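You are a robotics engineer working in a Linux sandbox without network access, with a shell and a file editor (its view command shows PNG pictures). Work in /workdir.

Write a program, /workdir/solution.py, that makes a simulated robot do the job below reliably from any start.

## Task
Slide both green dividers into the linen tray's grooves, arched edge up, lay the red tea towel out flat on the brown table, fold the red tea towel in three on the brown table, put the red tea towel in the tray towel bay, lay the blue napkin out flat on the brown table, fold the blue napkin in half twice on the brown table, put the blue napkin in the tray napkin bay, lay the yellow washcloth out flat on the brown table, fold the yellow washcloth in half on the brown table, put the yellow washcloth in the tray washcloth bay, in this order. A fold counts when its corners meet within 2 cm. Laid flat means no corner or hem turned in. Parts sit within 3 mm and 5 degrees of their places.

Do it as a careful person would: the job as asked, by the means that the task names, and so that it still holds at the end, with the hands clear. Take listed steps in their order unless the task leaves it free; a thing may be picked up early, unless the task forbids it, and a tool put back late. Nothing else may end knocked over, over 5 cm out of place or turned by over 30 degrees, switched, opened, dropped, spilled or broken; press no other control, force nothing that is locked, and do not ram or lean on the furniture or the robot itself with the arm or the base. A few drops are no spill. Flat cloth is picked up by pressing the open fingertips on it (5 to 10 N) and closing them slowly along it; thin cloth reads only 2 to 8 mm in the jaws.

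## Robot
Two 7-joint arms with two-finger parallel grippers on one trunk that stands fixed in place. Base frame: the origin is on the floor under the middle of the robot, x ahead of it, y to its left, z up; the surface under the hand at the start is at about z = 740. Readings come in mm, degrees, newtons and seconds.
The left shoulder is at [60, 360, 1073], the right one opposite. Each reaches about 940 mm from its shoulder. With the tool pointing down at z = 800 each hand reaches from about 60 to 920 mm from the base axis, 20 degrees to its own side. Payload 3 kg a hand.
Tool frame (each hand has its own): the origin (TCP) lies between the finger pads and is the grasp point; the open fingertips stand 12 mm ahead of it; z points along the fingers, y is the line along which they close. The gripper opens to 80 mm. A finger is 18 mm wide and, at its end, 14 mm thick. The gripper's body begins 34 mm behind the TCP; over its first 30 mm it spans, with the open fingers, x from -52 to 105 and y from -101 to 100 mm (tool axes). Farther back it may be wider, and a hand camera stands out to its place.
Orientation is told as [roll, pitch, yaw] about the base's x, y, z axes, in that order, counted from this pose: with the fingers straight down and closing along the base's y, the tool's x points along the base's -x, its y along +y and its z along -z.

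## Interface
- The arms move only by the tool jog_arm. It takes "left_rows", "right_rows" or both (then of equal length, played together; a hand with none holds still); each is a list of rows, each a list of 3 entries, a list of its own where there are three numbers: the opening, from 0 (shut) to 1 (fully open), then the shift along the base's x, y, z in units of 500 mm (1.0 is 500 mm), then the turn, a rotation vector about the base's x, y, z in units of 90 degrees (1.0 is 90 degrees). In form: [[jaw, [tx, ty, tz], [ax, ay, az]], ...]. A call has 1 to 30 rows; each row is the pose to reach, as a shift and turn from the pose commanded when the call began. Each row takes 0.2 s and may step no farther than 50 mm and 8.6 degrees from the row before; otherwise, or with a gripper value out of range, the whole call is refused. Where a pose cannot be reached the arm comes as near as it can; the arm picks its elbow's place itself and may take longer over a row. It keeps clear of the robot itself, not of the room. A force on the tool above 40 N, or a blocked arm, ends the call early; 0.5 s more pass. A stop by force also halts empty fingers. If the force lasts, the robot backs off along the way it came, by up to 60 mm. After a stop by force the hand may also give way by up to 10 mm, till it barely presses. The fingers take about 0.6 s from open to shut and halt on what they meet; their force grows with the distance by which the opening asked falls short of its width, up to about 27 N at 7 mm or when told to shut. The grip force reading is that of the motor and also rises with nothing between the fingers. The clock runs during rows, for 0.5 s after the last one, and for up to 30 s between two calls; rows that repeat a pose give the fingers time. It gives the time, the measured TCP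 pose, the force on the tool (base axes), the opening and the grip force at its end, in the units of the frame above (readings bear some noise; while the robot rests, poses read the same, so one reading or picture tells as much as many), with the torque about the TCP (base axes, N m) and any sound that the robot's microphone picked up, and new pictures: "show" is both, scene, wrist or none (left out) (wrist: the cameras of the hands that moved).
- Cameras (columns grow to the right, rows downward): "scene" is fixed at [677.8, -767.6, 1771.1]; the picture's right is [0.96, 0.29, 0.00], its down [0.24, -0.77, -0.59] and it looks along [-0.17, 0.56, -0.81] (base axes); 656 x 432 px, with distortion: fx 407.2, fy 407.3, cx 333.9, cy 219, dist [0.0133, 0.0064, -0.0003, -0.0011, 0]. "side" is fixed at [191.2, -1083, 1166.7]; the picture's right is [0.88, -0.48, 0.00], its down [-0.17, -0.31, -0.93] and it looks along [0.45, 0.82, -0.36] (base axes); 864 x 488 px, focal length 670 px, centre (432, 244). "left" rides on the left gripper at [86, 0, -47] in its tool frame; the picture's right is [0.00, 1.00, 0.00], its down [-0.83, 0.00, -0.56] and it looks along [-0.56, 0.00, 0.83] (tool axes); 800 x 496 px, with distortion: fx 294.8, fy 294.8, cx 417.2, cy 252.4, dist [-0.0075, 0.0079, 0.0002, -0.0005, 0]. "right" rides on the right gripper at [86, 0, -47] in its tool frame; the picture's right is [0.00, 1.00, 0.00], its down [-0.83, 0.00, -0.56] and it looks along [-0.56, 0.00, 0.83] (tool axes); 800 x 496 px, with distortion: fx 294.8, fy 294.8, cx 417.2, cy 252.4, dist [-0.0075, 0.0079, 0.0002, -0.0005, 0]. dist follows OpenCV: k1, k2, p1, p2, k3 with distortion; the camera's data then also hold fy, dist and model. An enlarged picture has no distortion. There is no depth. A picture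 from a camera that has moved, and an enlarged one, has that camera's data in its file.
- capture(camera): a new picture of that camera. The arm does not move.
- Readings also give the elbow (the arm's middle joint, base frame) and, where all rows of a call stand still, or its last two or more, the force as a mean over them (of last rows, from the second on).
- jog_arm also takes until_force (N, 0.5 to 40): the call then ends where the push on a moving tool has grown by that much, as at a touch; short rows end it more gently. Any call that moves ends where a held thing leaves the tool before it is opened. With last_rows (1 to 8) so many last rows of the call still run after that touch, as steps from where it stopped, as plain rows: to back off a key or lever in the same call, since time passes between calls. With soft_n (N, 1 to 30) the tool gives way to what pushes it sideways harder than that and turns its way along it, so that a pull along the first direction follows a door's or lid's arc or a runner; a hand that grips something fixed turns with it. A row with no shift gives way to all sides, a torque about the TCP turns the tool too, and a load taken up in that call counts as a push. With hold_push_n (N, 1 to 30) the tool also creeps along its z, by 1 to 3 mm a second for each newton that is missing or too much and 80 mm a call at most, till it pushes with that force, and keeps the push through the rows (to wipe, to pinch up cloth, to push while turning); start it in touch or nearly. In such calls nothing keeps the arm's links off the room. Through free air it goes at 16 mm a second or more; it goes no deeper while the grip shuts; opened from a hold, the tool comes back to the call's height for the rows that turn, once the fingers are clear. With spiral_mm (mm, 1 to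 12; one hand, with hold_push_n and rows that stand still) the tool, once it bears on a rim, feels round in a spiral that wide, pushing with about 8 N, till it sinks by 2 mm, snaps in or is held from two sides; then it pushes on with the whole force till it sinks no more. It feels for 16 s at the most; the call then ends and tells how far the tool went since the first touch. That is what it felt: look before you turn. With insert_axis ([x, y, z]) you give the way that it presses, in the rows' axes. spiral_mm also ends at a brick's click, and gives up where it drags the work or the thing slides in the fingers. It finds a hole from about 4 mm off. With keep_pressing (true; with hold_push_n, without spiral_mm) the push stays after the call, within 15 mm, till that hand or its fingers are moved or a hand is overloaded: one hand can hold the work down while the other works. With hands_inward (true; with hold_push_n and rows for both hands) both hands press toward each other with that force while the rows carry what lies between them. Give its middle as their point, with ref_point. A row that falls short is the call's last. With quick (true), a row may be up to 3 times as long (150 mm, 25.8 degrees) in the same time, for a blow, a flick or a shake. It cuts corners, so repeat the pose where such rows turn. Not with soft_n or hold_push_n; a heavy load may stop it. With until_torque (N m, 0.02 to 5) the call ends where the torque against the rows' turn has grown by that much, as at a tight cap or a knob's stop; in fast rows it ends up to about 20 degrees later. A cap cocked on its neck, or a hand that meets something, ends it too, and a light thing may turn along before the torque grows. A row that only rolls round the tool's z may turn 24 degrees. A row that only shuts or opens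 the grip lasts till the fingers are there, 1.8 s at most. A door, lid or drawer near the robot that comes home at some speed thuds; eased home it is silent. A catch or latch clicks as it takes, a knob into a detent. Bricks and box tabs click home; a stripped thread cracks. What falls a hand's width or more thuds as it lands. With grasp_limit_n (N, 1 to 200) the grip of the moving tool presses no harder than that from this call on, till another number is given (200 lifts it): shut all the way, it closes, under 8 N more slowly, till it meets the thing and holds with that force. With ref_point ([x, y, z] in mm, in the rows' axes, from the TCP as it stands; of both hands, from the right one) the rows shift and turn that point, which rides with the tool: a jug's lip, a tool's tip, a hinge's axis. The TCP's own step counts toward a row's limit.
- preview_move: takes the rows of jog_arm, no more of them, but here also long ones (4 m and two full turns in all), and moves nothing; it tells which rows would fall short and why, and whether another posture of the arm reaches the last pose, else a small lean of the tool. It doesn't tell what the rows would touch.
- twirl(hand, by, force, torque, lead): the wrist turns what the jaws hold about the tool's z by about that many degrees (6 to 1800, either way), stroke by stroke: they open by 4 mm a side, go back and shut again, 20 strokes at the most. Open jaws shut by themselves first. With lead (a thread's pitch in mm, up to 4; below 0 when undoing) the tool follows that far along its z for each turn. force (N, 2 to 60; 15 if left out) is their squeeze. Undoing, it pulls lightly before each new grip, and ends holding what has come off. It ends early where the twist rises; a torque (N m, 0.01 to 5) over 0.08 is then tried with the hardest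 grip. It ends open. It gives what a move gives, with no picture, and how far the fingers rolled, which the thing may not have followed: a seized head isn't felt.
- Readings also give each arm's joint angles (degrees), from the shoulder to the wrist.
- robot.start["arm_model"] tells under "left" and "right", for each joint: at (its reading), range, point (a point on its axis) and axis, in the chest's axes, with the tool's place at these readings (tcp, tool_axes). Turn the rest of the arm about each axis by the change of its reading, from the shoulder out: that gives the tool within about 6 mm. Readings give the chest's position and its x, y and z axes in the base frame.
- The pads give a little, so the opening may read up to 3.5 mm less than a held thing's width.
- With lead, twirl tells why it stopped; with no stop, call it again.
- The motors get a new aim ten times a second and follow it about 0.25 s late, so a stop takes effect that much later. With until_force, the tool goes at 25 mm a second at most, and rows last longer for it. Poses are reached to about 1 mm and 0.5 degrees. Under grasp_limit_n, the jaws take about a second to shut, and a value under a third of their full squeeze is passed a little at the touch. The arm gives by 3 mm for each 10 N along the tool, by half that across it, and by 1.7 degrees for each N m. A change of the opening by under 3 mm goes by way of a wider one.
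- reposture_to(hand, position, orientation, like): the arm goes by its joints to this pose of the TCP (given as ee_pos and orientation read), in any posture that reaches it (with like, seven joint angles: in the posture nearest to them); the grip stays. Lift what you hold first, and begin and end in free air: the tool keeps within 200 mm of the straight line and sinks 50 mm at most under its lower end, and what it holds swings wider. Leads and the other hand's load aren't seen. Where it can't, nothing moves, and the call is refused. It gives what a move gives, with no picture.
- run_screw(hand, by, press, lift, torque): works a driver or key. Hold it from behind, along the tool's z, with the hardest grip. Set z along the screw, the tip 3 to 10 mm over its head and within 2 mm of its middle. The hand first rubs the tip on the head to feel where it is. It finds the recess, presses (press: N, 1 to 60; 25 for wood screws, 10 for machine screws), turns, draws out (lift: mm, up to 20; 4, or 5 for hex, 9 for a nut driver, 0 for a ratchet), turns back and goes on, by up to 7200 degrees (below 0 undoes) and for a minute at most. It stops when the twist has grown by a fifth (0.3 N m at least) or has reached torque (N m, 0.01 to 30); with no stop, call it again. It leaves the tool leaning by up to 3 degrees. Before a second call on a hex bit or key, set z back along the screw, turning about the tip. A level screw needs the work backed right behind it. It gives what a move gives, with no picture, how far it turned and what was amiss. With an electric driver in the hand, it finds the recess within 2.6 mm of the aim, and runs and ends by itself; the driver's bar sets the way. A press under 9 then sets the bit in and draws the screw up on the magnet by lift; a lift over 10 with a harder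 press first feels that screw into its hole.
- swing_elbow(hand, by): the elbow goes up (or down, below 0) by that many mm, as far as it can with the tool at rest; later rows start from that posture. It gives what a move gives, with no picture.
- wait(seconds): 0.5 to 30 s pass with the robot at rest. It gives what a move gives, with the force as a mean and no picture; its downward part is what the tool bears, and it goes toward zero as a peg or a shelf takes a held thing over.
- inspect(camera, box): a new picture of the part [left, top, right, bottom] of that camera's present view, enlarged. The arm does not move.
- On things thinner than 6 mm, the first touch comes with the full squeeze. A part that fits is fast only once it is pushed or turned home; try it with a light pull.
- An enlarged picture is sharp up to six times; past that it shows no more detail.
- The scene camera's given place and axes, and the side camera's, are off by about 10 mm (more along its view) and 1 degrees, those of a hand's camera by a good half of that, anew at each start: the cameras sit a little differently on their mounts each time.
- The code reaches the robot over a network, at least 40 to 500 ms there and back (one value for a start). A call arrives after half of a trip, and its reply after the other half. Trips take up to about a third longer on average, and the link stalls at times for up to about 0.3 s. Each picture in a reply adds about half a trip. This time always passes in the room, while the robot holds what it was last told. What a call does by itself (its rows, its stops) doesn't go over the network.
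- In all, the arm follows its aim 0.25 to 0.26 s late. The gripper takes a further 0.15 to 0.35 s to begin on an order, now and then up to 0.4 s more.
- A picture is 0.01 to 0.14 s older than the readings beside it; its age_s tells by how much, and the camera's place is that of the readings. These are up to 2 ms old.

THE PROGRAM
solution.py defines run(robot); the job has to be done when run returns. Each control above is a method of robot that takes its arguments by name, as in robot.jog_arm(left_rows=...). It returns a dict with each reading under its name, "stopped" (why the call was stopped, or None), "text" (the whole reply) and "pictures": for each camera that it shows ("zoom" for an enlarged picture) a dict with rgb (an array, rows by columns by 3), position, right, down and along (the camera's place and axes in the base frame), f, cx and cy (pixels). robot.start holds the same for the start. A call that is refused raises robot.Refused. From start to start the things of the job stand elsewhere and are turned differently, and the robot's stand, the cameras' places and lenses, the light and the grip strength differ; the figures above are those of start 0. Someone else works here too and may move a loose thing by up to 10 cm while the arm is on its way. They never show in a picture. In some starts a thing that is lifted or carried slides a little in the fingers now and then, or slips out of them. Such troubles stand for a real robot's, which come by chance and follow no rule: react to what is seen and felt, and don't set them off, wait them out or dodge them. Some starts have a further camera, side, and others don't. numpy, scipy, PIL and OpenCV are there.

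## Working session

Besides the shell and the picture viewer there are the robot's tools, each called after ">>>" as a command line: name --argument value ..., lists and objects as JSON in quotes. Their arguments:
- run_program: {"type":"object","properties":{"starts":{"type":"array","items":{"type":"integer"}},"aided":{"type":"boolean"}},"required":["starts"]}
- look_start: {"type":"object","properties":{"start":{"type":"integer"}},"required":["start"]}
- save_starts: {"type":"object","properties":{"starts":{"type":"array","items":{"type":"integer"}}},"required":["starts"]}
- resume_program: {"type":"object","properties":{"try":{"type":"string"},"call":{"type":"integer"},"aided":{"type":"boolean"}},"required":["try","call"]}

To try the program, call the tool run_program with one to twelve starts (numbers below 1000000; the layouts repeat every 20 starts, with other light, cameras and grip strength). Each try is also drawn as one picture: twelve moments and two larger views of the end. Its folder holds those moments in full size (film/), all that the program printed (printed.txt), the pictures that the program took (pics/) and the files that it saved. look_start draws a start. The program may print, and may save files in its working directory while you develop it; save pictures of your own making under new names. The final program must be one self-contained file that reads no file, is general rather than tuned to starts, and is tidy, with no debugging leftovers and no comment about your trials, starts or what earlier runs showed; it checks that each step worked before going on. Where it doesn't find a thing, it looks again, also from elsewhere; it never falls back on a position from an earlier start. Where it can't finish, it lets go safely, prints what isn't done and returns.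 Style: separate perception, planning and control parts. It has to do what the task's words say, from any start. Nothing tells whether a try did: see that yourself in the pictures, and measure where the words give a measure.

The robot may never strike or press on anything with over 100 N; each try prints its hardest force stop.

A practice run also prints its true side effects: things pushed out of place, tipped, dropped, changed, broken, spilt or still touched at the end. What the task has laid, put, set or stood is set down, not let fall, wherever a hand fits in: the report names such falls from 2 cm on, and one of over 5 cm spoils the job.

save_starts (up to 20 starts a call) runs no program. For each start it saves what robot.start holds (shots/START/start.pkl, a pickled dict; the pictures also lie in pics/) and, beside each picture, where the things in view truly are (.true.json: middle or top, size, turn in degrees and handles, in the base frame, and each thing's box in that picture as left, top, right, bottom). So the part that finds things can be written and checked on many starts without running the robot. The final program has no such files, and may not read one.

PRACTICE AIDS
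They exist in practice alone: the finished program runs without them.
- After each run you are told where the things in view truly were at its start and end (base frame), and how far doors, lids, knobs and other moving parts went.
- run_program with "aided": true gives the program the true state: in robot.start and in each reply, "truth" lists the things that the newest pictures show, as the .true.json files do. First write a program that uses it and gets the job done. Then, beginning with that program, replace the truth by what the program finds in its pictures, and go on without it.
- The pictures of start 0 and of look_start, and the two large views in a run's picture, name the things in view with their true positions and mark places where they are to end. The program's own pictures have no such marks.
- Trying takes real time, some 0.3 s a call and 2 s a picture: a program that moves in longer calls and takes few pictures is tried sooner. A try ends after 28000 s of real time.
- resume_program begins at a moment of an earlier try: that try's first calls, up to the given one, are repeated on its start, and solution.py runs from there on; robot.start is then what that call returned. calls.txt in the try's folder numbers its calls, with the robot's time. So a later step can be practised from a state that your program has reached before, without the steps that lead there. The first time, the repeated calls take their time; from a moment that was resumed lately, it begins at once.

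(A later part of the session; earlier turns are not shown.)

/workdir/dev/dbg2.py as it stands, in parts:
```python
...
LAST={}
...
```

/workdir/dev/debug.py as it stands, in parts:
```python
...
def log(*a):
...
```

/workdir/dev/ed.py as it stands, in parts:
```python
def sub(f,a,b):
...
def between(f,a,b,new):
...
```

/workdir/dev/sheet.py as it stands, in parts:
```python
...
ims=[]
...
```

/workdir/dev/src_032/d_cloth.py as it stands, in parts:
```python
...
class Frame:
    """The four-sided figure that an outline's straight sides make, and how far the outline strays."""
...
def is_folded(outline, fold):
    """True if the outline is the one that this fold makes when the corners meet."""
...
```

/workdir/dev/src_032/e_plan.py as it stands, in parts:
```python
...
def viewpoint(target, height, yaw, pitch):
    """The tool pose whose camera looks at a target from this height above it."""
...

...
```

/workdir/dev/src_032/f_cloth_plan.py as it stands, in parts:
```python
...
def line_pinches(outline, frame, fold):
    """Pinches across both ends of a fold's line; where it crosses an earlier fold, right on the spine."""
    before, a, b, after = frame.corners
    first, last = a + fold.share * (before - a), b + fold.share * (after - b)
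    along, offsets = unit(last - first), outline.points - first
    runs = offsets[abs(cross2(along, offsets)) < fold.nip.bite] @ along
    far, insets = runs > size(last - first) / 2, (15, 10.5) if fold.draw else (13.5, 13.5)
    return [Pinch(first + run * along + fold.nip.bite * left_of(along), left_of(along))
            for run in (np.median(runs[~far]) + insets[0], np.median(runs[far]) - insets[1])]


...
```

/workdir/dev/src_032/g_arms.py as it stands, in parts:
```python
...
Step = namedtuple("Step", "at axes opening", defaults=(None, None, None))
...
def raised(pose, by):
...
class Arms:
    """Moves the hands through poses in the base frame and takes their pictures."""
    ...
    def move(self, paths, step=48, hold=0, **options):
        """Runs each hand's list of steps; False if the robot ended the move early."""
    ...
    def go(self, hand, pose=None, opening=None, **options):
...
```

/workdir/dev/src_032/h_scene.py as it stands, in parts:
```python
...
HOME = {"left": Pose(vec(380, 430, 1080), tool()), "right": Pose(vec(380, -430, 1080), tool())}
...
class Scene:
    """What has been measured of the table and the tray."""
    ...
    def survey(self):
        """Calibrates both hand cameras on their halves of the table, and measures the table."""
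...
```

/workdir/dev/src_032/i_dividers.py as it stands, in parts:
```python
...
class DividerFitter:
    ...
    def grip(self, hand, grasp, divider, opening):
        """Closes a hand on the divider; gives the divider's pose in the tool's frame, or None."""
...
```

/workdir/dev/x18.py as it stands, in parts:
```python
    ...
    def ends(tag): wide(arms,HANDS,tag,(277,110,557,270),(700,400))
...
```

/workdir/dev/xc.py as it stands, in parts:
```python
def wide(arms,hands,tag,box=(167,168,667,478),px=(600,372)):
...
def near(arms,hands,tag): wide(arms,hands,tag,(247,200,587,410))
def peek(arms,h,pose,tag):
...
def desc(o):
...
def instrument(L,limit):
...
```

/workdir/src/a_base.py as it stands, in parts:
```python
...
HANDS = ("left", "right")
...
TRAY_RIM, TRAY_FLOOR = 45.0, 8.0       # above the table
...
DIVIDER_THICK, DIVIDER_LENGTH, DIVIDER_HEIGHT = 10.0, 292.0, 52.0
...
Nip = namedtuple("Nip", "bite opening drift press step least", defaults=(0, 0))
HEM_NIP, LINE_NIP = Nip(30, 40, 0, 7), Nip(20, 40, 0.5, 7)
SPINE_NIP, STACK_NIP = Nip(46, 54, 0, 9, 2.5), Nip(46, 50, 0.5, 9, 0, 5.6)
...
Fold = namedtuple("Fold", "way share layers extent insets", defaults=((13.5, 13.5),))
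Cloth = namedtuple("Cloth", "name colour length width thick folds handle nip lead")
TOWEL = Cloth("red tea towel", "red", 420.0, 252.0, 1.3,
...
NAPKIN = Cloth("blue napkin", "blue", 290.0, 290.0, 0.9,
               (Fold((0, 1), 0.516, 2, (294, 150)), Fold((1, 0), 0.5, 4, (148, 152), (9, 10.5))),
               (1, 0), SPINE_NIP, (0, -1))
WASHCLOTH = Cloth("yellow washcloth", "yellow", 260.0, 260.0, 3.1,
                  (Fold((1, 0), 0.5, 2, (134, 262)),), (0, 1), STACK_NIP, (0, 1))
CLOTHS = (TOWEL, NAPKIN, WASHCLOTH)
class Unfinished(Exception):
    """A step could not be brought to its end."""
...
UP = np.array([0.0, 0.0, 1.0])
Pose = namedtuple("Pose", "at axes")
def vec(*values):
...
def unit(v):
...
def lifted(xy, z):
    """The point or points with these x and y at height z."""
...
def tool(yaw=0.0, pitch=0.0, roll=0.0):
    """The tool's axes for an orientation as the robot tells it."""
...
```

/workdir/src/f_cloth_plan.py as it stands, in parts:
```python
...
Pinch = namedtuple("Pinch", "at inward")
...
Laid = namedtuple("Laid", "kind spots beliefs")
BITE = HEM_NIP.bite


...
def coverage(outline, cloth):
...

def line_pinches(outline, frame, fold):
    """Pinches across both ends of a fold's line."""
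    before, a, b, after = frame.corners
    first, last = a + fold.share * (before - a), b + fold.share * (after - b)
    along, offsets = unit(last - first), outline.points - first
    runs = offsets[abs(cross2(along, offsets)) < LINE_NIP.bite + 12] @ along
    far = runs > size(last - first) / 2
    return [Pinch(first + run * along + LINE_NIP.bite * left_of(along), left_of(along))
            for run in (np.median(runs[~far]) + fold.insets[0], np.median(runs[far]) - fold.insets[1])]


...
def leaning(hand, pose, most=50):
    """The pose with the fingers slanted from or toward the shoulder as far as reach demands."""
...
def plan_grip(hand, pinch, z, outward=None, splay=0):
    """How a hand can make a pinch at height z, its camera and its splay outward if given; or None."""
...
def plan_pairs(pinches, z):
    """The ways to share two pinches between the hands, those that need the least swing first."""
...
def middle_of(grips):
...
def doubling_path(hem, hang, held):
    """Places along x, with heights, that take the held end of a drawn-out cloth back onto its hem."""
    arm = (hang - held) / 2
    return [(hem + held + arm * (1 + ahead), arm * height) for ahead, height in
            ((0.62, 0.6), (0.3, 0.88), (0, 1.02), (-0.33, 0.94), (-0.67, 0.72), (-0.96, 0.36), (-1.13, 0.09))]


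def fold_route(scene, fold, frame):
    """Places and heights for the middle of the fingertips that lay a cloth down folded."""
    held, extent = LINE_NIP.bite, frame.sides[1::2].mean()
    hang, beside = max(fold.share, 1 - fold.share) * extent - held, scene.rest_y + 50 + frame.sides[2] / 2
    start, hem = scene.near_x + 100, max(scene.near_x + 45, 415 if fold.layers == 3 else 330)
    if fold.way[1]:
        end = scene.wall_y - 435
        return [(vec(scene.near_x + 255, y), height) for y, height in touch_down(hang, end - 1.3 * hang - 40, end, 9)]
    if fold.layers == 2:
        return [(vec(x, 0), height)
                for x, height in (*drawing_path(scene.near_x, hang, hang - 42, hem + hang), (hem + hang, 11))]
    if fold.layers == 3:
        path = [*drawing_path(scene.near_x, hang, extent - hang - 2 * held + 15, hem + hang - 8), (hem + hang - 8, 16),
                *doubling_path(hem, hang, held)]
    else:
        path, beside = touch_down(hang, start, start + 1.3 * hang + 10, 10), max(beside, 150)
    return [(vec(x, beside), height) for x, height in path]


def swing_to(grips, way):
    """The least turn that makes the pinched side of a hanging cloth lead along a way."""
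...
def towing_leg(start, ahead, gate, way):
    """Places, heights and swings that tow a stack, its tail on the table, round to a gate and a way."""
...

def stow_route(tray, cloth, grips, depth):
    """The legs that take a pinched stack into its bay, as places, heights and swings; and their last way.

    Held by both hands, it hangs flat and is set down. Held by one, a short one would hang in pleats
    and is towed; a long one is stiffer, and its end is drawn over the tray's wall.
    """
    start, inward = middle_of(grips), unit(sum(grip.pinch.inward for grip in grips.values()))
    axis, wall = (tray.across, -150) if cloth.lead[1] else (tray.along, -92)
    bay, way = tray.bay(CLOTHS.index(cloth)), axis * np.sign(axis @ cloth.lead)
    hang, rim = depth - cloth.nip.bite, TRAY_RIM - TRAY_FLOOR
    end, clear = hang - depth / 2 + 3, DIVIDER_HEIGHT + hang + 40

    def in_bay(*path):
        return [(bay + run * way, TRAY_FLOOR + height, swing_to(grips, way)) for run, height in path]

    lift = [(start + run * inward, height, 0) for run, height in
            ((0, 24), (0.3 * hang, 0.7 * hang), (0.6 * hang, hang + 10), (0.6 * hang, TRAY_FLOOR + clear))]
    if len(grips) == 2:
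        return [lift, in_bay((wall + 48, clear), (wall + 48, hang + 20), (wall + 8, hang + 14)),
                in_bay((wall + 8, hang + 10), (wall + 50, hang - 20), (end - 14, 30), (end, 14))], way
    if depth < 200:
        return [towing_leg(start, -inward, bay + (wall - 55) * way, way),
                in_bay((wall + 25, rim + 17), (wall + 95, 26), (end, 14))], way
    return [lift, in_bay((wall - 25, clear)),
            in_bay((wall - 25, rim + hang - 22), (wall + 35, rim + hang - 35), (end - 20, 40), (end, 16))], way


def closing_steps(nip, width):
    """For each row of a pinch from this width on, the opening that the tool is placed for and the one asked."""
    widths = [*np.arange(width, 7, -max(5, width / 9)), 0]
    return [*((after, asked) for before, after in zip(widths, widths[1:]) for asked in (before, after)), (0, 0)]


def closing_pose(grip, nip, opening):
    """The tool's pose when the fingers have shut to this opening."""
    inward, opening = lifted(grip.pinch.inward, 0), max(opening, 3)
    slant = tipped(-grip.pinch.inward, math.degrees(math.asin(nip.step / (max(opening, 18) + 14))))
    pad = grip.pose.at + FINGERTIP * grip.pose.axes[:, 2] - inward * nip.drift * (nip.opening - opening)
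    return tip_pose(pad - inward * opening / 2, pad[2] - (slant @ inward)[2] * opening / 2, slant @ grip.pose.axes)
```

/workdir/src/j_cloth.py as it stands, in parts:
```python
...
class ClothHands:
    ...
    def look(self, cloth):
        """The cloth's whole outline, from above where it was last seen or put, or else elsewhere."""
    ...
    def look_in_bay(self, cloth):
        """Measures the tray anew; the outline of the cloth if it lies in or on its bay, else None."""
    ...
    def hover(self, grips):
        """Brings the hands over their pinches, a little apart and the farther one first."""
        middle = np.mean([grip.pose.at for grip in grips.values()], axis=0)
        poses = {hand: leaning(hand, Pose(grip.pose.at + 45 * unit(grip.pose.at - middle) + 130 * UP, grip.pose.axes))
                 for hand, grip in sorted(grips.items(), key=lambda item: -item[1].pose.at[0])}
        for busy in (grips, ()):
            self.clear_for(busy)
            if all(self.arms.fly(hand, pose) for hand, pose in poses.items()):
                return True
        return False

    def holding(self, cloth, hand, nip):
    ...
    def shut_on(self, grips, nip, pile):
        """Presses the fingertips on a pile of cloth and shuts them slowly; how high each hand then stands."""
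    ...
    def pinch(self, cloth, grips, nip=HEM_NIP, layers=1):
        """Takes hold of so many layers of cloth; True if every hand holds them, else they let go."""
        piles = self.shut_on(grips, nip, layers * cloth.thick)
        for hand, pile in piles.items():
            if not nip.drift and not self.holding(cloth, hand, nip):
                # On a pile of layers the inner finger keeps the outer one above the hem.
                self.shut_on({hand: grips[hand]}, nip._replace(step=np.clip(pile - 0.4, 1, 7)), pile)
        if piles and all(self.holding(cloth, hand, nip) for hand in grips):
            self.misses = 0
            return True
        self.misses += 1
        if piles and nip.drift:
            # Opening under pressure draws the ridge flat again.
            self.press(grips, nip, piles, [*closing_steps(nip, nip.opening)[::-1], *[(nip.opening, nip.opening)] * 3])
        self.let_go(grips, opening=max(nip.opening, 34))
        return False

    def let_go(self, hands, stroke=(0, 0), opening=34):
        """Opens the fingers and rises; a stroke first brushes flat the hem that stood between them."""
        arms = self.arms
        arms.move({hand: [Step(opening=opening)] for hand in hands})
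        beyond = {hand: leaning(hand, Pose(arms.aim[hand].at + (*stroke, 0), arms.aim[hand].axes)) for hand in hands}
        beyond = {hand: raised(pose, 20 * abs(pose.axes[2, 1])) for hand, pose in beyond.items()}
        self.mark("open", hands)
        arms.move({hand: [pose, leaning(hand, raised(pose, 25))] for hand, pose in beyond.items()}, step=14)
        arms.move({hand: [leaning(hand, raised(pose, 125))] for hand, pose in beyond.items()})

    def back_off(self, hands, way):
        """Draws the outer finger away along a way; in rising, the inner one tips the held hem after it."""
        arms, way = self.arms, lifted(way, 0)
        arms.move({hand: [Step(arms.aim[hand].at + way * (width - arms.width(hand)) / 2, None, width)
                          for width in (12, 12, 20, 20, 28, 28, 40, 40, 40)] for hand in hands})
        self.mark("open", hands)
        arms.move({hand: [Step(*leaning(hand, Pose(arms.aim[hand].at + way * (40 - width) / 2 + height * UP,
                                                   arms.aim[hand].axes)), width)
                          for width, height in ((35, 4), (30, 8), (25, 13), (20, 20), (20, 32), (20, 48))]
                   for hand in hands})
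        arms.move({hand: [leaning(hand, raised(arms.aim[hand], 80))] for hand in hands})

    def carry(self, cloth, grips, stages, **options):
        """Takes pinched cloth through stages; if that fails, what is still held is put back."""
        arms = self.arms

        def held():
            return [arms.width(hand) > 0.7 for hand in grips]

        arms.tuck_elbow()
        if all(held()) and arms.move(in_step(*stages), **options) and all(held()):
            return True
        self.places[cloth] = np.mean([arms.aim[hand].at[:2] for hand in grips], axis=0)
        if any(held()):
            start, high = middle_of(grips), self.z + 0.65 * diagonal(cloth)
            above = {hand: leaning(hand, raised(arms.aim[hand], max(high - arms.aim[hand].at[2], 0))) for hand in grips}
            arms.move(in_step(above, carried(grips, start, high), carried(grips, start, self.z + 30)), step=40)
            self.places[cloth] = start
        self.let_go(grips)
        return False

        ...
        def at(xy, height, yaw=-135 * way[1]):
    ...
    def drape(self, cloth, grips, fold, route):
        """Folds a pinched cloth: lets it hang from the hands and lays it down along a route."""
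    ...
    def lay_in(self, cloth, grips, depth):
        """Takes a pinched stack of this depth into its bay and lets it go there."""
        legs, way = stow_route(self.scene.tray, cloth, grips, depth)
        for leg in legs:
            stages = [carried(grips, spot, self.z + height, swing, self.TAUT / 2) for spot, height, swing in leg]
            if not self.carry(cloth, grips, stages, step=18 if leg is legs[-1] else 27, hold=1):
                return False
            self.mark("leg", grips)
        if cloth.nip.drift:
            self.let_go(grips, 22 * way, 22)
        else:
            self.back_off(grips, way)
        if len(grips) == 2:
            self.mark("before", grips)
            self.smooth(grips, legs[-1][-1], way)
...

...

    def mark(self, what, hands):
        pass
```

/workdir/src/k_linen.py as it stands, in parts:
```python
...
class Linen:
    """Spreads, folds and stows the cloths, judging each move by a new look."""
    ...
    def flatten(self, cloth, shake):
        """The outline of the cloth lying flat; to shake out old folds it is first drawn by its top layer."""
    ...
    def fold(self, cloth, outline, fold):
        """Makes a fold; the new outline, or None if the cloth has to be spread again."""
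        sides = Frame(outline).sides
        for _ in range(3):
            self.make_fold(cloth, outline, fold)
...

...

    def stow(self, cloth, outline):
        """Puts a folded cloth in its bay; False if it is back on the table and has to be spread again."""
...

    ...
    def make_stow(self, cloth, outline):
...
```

View /workdir/v/a.png

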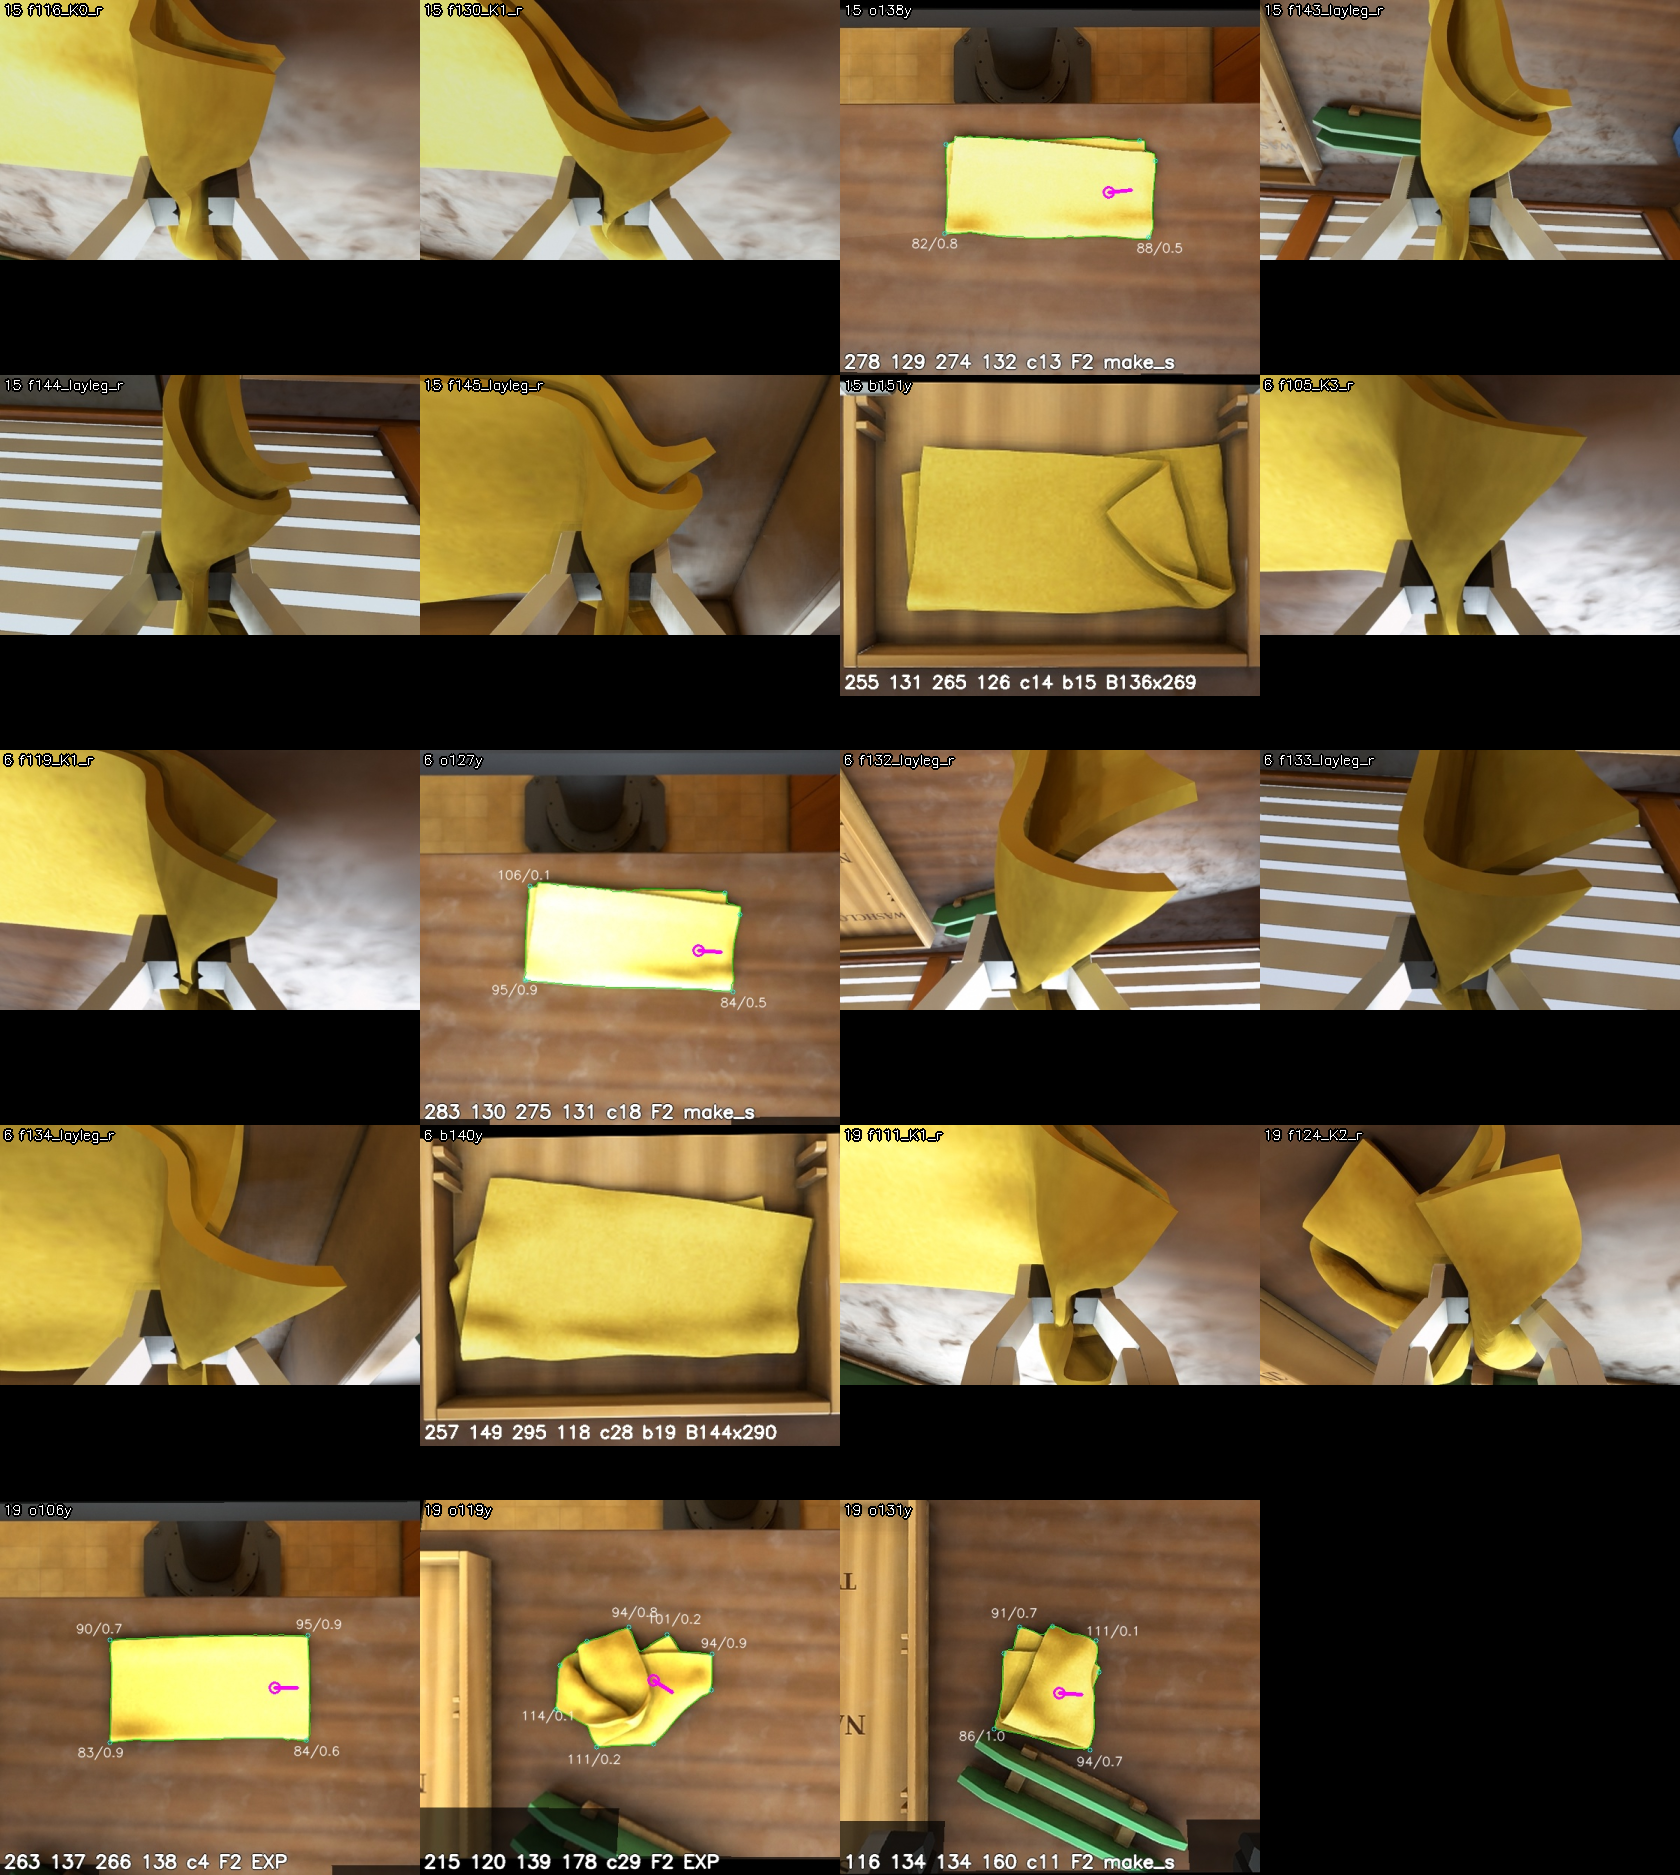

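```bash
cd /workdir; python3 dev/sheet.py v/a.png 3 560 runs/033_start9/f*before_l.jpg runs/033_start9/f*before_r.jpg runs/033_start9/c*F_r.jpg runs/033_start9/f*after_l.jpg runs/033_start9/f*after_r.jpg runs/033_start9/b*r.jpg runs/033_start16/f*before_l.jpg runs/033_start16/f*before_r.jpg runs/033_start16/c*F_r.jpg runs/033_start16/f*after_l.jpg runs/033_start16/f*after_r.jpg runs/033_start16/b*r.jpg; grep -h "smooth" runs/033_start9/log.txt runs/033_start16/log.txt | sed 's/J\[[^]]*\] E\[[^]]*\]//g' | cut -c1-200
```

```text
12
[100] smooth<lay_in t=313.9  l:[412.2,-357.4,771.9][2.3,-5.2,-90.1] F[-0.6  0.4 -0.7] w3.8 g0.0  r:[412.9,-599.4,772.7][-0.3,0.0,89.9] F[0.4 0.6 0.3] w3.8 g0.0 
[101] smooth<lay_in t=317.3 hold inse  l:[401.1,-359.4,764.6][2.0,-3.8,-89.7] F[1.1 1.1 3.4] w3.8 g0.0  r:[400.8,-599.1,764.3][0.1,0.0,89.9] F[ 0.6 -0.5  2.6] w3.8 g0.1 
[102] smooth<lay_in t=318.9  l:[400.3,-359.1,903.0][1.9,-3.6,-89.7] F[ 0.6 -0.5 -1.4] w3.8 g0.0  r:[400.1,-601.5,901.7][0.2,0.1,90.0] F[ 0.6 -0.4 -0.5] w3.8 g0.1 
[143] smooth<lay_in t=442.6  l:[412.6,-361.4,771.4][2.5,-5.4,-90.1] F[-0.5  0.   0.3] w3.3 g0.1  r:[412.1,-600.7,772.5][0.1,0.1,89.9] F[-0.5  0.6  0.1] w3.6 g0.0 
[144] smooth<lay_in t=446.1 hold inse  l:[400.5,-360.2,764.2][2.1,-3.8,-89.8] F[0.6 0.5 2.1] w3.2 g0.1  r:[400.7,-600.8,764.5][0.0,0.1,89.9] F[0.2 1.  2.3] w3.6 g0.0 
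[145] smooth<lay_in t=447.7  l:[401.7,-359.2,902.0][1.9,-3.6,-89.9] F[ 0.2 -0.9 -0.5] w3.3 g0.0  r:[397.9,-599.5,904.6][0.1,-0.2,90.4] F[ 0.1 -1.2 -1.9] w3.6 g0.0 
```

View /workdir/v/a.png

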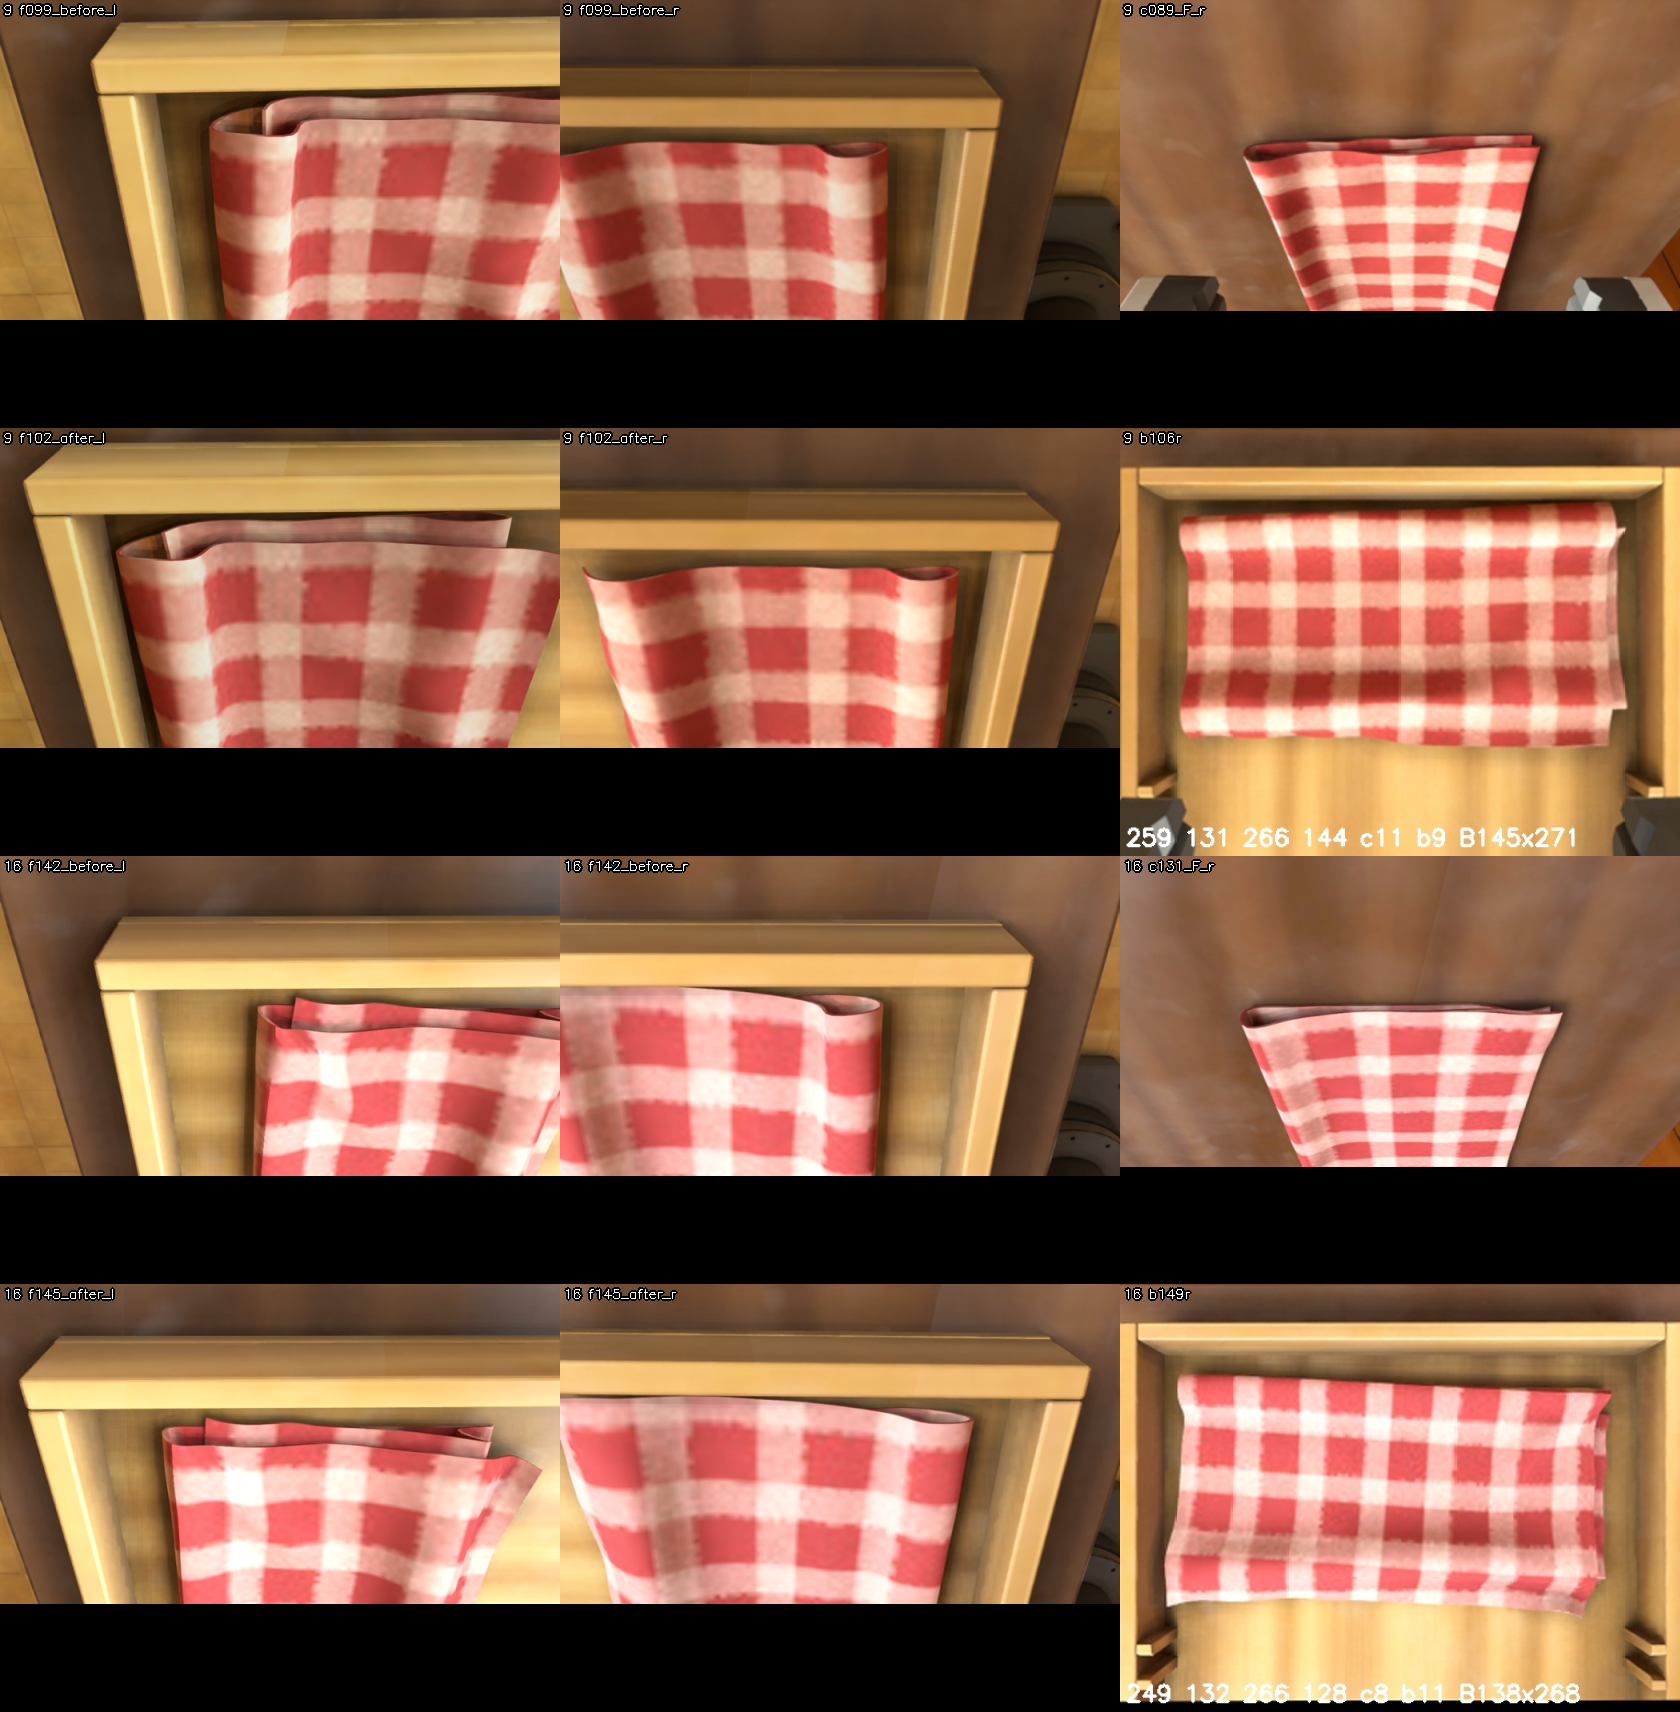

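```bash
cd /workdir; cp -r src dev/src_033; PYTHONPATH=dev python3 - <<'E'
from ed import *
f='src/a_base.py'
between(f,'HEM_NIP, LINE_NIP =','Cloth = namedtuple','''HEM_NIP, LINE_NIP, RIM_NIP = Nip(30, 40, 0, 7), Nip(20, 40, 0.5, 7), Nip(20, 40, 0.5, 10)
SPINE_NIP, STACK_NIP = Nip(46, 54, 0, 9, 2.5), Nip(60, 64, 0.5, 9, 0, 5.6)

# The cloths, in the order of their bays. For a fold the cloth is pinched along the line at a share
# of its extent from the side that lies farthest along a way, and laid down along that way; it is
# then so many layers thick and so long along x and y. Fingers gather only a layer that they touch,
# so before a second fold a rim of the lower layer is laid bare. A cloth is stowed by the side that
# lies farthest along its handle, and is drawn into its bay along its lead.
Fold = namedtuple("Fold", "way share layers extent rim", defaults=(0,))
''')
sub(f,'Fold((0, 1), 0.516, 2, (294, 150)), Fold((1, 0), 0.5, 4, (148, 152), (9, 10.5))','Fold((0, 1), 0.503, 2, (296, 146)), Fold((1, 0), 0.5, 4, (148, 148), 11)')
f='src/f_cloth_plan.py'
sub(f,'''def line_pinches(outline, frame, fold):
    """Pinches across both ends of a fold's line."""''','''def line_pinches(outline, frame, fold, insets):
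    """Pinches across a fold's line, so far in from its two ends."""''')
sub(f,'+ fold.insets[0], np.median(runs[far]) - fold.insets[1]','+ insets[0], np.median(runs[far]) - insets[1]')
between(f,'def stow_route','def closing_steps','''def stow_route(tray, cloth, grips, depth, held):
    """The legs that take a pinched stack into its bay, as places, heights and swings; and their last way.

    Its end is drawn over the bay's wall, so that it trails and can't turn under. A small, limp stack
    would hang from one hand in pleats, and is towed there instead.
    """
    start, inward = middle_of(grips), unit(sum(grip.pinch.inward for grip in grips.values()))
    axis, wall, rim = (tray.across, -150, TRAY_RIM - TRAY_FLOOR) if cloth.lead[1] else (tray.along, -92, DIVIDER_HEIGHT)
    bay, way = tray.bay(CLOTHS.index(cloth)), axis * np.sign(axis @ cloth.lead)
    hang = depth - held
    end, clear = hang - depth / 2 + 3, DIVIDER_HEIGHT + hang + 50

    def in_bay(*path):
        return [(bay + run * way, TRAY_FLOOR + height, swing_to(grips, way)) for run, height in path]

    if cloth is NAPKIN:
        return [towing_leg(start, -inward, bay + (wall - 55) * way, way),
                in_bay((wall + 25, rim + 17), (wall + 95, 26), (end, 14))], way
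    lift = [(start + run * inward, height, 0) for run, height in
            ((0, 24), (0.3 * hang, 0.7 * hang), (0.6 * hang, hang + 10), (0.6 * hang, TRAY_FLOOR + clear))]
    return [lift, in_bay((wall - 25, clear)),
            in_bay((wall - 25, rim + hang - 22), (wall + 35, rim + hang - 40), (end - 22, 42), (end, 15))], way


''')
sub(f,'def closing_pose(','''def shifted(grip, by):
    return grip._replace(pinch=Pinch(grip.pinch.at + by, grip.pinch.inward),
                         pose=Pose(grip.pose.at + lifted(by, 0), grip.pose.axes))


def closing_pose(''')
sub(f,'415 if fold.layers == 3','HEM[0] if fold.layers == 3')
sub(f,'(-1.13, 0.09)','(HEM[1], 0.09)')
sub(f,'BITE = HEM_NIP.bite','BITE = HEM_NIP.bite\nHEM = [415, -1.13]')
f='src/j_cloth.py'
between(f,'''        if piles and nip.drift:''','''    def let_go''','''        if piles and nip.drift:
            self.smooth_out(grips, nip, piles)
        else:
            self.let_go(grips, opening=nip.opening)
        return False

    def smooth_out(self, grips, nip, heights):
        """Lets go of a ridge under pressure, which draws it flat again."""
        self.press(grips, nip, heights, [*closing_steps(nip, nip.opening)[::-1], *[(nip.opening, nip.opening)] * 3])
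        self.let_go(grips, opening=nip.opening)

    def set_back(self, cloth, grips, by):
        """Picks up the upper of two layers and sets it down a little aside."""
        arms, heights = self.arms, self.shut_on(grips, LINE_NIP, 2 * cloth.thick)
        if not heights:
            return self.let_go(grips)
        self.mark("A", grips)
        arms.move({hand: [Step(arms.aim[hand].at + lifted(share * by, up)) for share, up in ((0, 10), (1, 10), (1, 4))]
                   for hand in grips}, step=5)
        self.mark("B", grips)
        self.smooth_out({hand: shifted(grip, by) for hand, grip in grips.items()}, LINE_NIP, heights)

''')
between(f,'''        if len(grips) == 2:
            self.mark("before"''','    def mark','''        return True

''')
sub(f,'''        legs, way = stow_route(self.scene.tray, cloth, grips, depth)
''','''        # A stack that has doubled up between the jaws hangs out farther.
        doubled = np.mean([self.arms.width(hand) > 1.55 * cloth.folds[-1].layers * cloth.thick for hand in grips])
        legs, way = stow_route(self.scene.tray, cloth, grips, depth, cloth.nip.bite - 10 * doubled * (not cloth.nip.drift))
''')
sub(f,'self.let_go(grips, 22 * way, 22)','self.let_go(grips, 18 * way, 40)')
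sub(f,'self.back_off(grips, way)\n','self.back_off(grips, way, 40 - 8 * doubled)\n')
between(f,'    def back_off','    def carry','''    def back_off(self, hands, way, opening):
        """Draws the outer finger away along a way; in rising, the inner one tips the held hem after it."""
        arms, way = self.arms, lifted(way, 0)
        arms.move({hand: [Step(arms.aim[hand].at + way * (width - arms.width(hand)) / 2, None, width)
                          for width in (15, 15, 21, 21, 27, 27, opening, opening, opening)] for hand in hands})
        self.mark("open", hands)
        arms.move({hand: [Step(*leaning(hand, Pose(arms.aim[hand].at + way * (opening - width) / 2 + height * UP,
                                                   arms.aim[hand].axes)), width)
                          for width, height in zip((*np.linspace(opening, 20, 5)[1:], 20, 20), (4, 8, 13, 20, 32, 48))]
                   for hand in hands})
        arms.move({hand: [Step(*leaning(hand, raised(arms.aim[hand], 80)), 56)] for hand in hands})

''')
sub(f,'arms.move({hand: [leaning(hand, raised(pose, 125))] for hand, pose in beyond.items()})','arms.move({hand: [Step(*leaning(hand, raised(pose, 125)), max(opening, 56))] for hand, pose in beyond.items()})')
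f='src/k_linen.py'
between(f,'''        sides = Frame(outline).sides
''','    def stow(','''        if fold.rim:
            outline = self.bare_rim(cloth, outline, fold)
        sides = Frame(outline).sides
        for _ in range(4):
            self.make_fold(cloth, outline, fold)
            outline = self.hands.look(cloth)
            if is_folded(outline, fold):
                return outline
            if abs(Frame(outline).sides - sides).max() > 18 or Frame(outline).cut.max() > 16:
                break
        return None

    def bare_rim(self, cloth, outline, fold):
        """Sets the upper layer's hem back where a fold's line will end; the new outline."""
        hem, spine = line_pinches(outline, Frame(outline, fold.way), fold, (17, 17))
        inward = unit(spine.at - hem.at)
        grips = {"right": plan_grip("right", hem, self.z, -inward)}
        if grips["right"] and self.hands.hover(grips):
            self.hands.set_back(cloth, grips, fold.rim * inward)
        return self.hands.look(cloth)

    def make_fold(self, cloth, outline, fold):
        frame = Frame(outline, fold.way)
        nip, insets = (RIM_NIP, (9.5, 10.5)) if fold.rim else (LINE_NIP, (13.5, 13.5))
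        options = [grips for grips in plan_pairs(line_pinches(outline, frame, fold, insets), self.z)
                   if not fold.way[1] or grips["left"].pinch.at[0] > grips["right"].pinch.at[0]]
        grips = next(filter(self.hands.hover, options), None)
        if grips and self.hands.pinch(cloth, grips, nip, fold.layers // 2):
            self.hands.drape(cloth, grips, fold, fold_route(self.scene, fold, frame))

''')
E
cat > dev/x19.py <<'E'

LIMIT=300
PLAN={0:10,5:10,7:14,10:14,11:10,17:14,9:'T0',16:'T1',15:'T0',19:'TS',4:'W',6:'W'}
_flat=is_flat
def is_flat(o,c,l): return _flat(o,c,l+(12 if c is WASHCLOTH else 4))
def EXP(robot,key):
    T,N,W=CLOTHS; plan=PLAN[key]; c=N if not isinstance(plan,str) else T if plan[0]=='T' else W
    arms,scene=(quick_scene if c is T else bare_scene)(robot); L=Linen(arms,scene); instrument(L,9999); H=L.hands; oo=L.open_out
    def open_out(c,*a):
        if arms.reading['t']>LIMIT+(0 if c is N else 70): raise Unfinished('time')
        return oo(c,*a)
    L.open_out=open_out
    def mark(what,hands):
        who=sys._getframe(1).f_code.co_name
        if who=='set_back': near(arms,['right'],'set'+what)
        elif who in('lay_in','back_off') and c is not N or who=='drape' and LAST.get('two') and what=='hang' or what=='open' and sys._getframe(2).f_code.co_name=='lay_in':
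            wide(arms,list(hands),who[:3]+what); log('NOTE lay_in',what,[arms.width(h) for h in hands])
    H.mark=mark; pr=H.press
    def press(grips,nip,heights,steps):
        if nip is RIM_NIP and steps[0][1]==40: near(arms,['right'],'pre')
        return pr(grips,nip,heights,steps)
    H.press=press
    if c is N:
        o=L.flatten(N,shake=False); L.make_fold(N,o,N.folds[0]); o=H.look(N); log('NOTE FOLD blue 2',desc(o)); LAST['two']=True
        L.fold(N,o,N.folds[1]._replace(rim=plan)); LAST['two']=False; LAST['tag']='F4'; o=LAST['o']
    elif c is W: o=L.flatten(c,shake=False); L.make_fold(c,o,c.folds[0]); o=H.look(c); log('NOTE far',desc(o))
    else:
        HEM[:]=(415,-1.19) if plan=='TS' else (475,-1.07)
        o=L.flatten(c,shake=False); L.make_fold(c,o,c.folds[0]); o=H.look(c); log('NOTE far',desc(o))
        hv=H.hover
        def hover(g):
            r=hv(g); wide(arms,HANDS,'table',(217,110,617,290),(800,360)); return r
        H.hover=hover
        if plan!='TS':
            nip=[Nip(46,54,0,12,2.8),Nip(34,42,0,12,2.8)][int(plan[1])]; Cloth.nip=property(lambda c:nip); Cloth.handle=property(lambda c:(-1,0))
    if coverage(o,c)>1.3/c.folds[-1].layers or arms.reading['t']>LIMIT+(130 if c is N else 190): return
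    L.make_stow(c,o)
    b=scene.tray.bay(CLOTHS.index(c))
    if c is T and arms.aim['left'].at[1]<-200:
        arms.move({h:[leaning(h,Pose(vec(b[0],b[1]+s*105,900),tool(-90*s)))] for h,s in zip(HANDS,(1,-1))},hold=1); wide(arms,HANDS,'after',(277,100,557,260),(700,400))
    H.look_in_bay(c)
    if c is N: peek(arms,'right',viewpoint(vec(b[0]-25,b[1]+55,752),170,-65,-8),'bay')
def bare_scene(robot):
    arms=Arms(robot); scene=Scene(arms); scene.survey(); arms.go("left", HOME["left"]); d=scene.tray.middle-(625,-480); scene.rest_y=40+d[1]; scene.rest_at=vec(780,-140)+d
    log('scene',scene.table_z,scene.near_x,scene.wall_y,scene.rest_y); return arms,scene
E
sed -i "s/('red','F3'):(412,552,10,262)/('red','F3'):(HEM[0]-3,HEM[0]+137,10,262)/; s/        if tag and len(tag)==2/        if sys._getframe(1).f_code.co_name=='bare_rim': tag='F2'\n        if tag and len(tag)==2/" /tmp/d7.py
dev/build.sh dev/xc.py dev/x19.py; cd /tmp; timeout 250 python3 d7.py 0 6 19 16 9 2>&1 | cut -c1-200 | tail -30; tail -42 /tmp/log.txt | sed 's/J\[[^]]*\] E\[[^]]*\]//g; s/\(\.[0-9]\)[0-9]*/\1/g; s/F\[[^]]*\]//g' | grep -v "NOTE\|inspect" | cut -c1-170 | head -24
```

```text
0
  130
  0
6
  72
  0
19
  97
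  0
16
  97
  0
9
  97
  0
[5] press<press t=11.6 hold inse  l:[570.5,287.3,762.5][0.0,0.0,-90.0]  w3 g0.1  r:[570.5,62.3,762.5][0.0,0.0,89.9]  w3 g0.1 
   PINCH spread True [3, 3]
[6] carry<spread t=15.0  l:[400.0,262.5,1182.3][0.0,0.0,-90.0]  w3 g0.1  r:[400.0,29.5,1182.3][0.0,0.0,89.9]  w3 g0.1 
[7] spread<open_out t=16.6 unti  l:[400.0,280.0,1182.3][0.0,0.0,-90.0]  w3 g0.1  r:[400.0,12.0,1182.3][0.0,0.0,89.9]  w3 g0.1 
[8] carry<spread t=23.2  l:[745.0,279.0,757.5][0.0,0.0,-90.0]  w3 g0.1  r:[745.0,13.0,757.5][0.0,0.0,89.9]  w3 g0.1 
[9] let_go<spread t=24.2  l:[745.0,279.0,757.5][0.0,0.0,-90.0]  w24.0 g0.1  r:[745.0,13.0,757.5][0.0,0.0,89.9]  w24.0 g0.1 
[10] let_go<spread t=26.2  l:[790.0,279.0,782.5][0.0,0.0,-90.0]  w24.0 g0.1  r:[790.0,13.0,786.3][-10.7,-5.4,90.5]  w24.0 g0.1 
[11] let_go<spread t=27.6  l:[790.0,279.0,882.5][0.0,0.0,-90.0]  w56.0 g0.1  r:[790.0,13.0,886.3][-10.7,-5.4,90.5]  w56.0 g0.1 
   LOOK red area 0.9 sides [250, 418, 250, 418] cut [0. 0. 0. 0.] bulge 1 at [565. 136.]
[12] fly<<genexpr> t=30.1 hand posi orie like  l:[473.1,292.5,882.3][0.0,0.0,-90.0]  w56.0 g0.1  r:[790.0,13.0,886.3][-10.7,-5.4,90.5]  w56.0 g0.1 
[13] fly<<genexpr> t=32.6 hand posi orie like  l:[473.1,292.5,882.3][0.0,0.0,-90.0]  w56.0 g0.1  r:[473.1,-20.5,882.3][0.0,0.0,89.9]  w56.0 g0.1 
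[14] shut_on<pinch t=34.6  l:[493.1,247.5,762.5][0.0,0.0,-90.0]  w40.0 g0.1  r:[493.1,24.5,762.5][0.0,0.0,89.9]  w40.0 g0.1 
[15] press<press t=39.2 hold inse  l:[493.1,247.5,762.5][0.0,0.0,-90.0]  w3 g0.1  r:[493.1,24.5,762.5][0.0,0.0,89.9]  w3 g0.1 
   PINCH make_fold True [3, 3]
[16] carry<drape t=42.0  l:[493.1,251.5,999.5][0.0,0.0,-90.0]  w3 g0.1  r:[493.1,20.5,999.5][0.0,0.0,89.9]  w3 g0.1 
[17] carry<drape t=45.8  l:[250.0,260.5,1043.1][-5.3,2.7,-90.1]  w3 g0.1  r:[250.0,29.5,1043.1][0.0,0.0,89.9]  w3 g0.1 
[18] carry<drape t=52.6  l:[593.9,260.5,780.3][0.0,0.0,-90.0]  w3 g0.1  r:[593.9,29.5,780.3][0.0,0.0,89.9]  w3 g0.1 
[19] carry<drape t=59.0  l:[486.5,260.5,763.1][0.0,0.0,-90.0]  w3 g0.1  r:[486.5,29.5,763.1][0.0,0.0,89.9]  w3 g0.1 
[20] let_go<drape t=60.0  l:[486.5,260.5,763.1][0.0,0.0,-90.0]  w24.0 g0.1  r:[486.5,29.5,763.1][0.0,0.0,89.9]  w24.0 g0.1 
[21] let_go<drape t=61.6  l:[460.5,260.5,788.1][0.0,0.0,-90.0]  w24.0 g0.1  r:[460.5,29.5,788.1][0.0,0.0,89.9]  w24.0 g0.1 
[22] let_go<drape t=63.0  l:[460.5,260.5,888.1][0.0,0.0,-90.0]  w56.0 g0.1  r:[460.5,29.5,888.1][0.0,0.0,89.9]  w56.0 g0.1 
   LOOK red area 0.3 sides [250, 138, 250, 138] cut [0. 0. 0. 0.] bulge 1 at [542. 136.]
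[23] fly<<genexpr> t=65.5 hand posi orie like  l:[518.9,294.7,882.3][0.0,0.0,-89.9]  w56.0 g0.1  r:[460.5,29.5,888.1][0.0,0.0,89.9]  w56.0 g0.1 
[24] fly<<genexpr> t=68.0 hand posi orie like  l:[518.9,294.7,882.3][0.0,0.0,-89.9]  w56.0 g0.1  r:[518.9,-23.2,882.3][0.0,0.0,90.0]  w56.0 g0.1 
```

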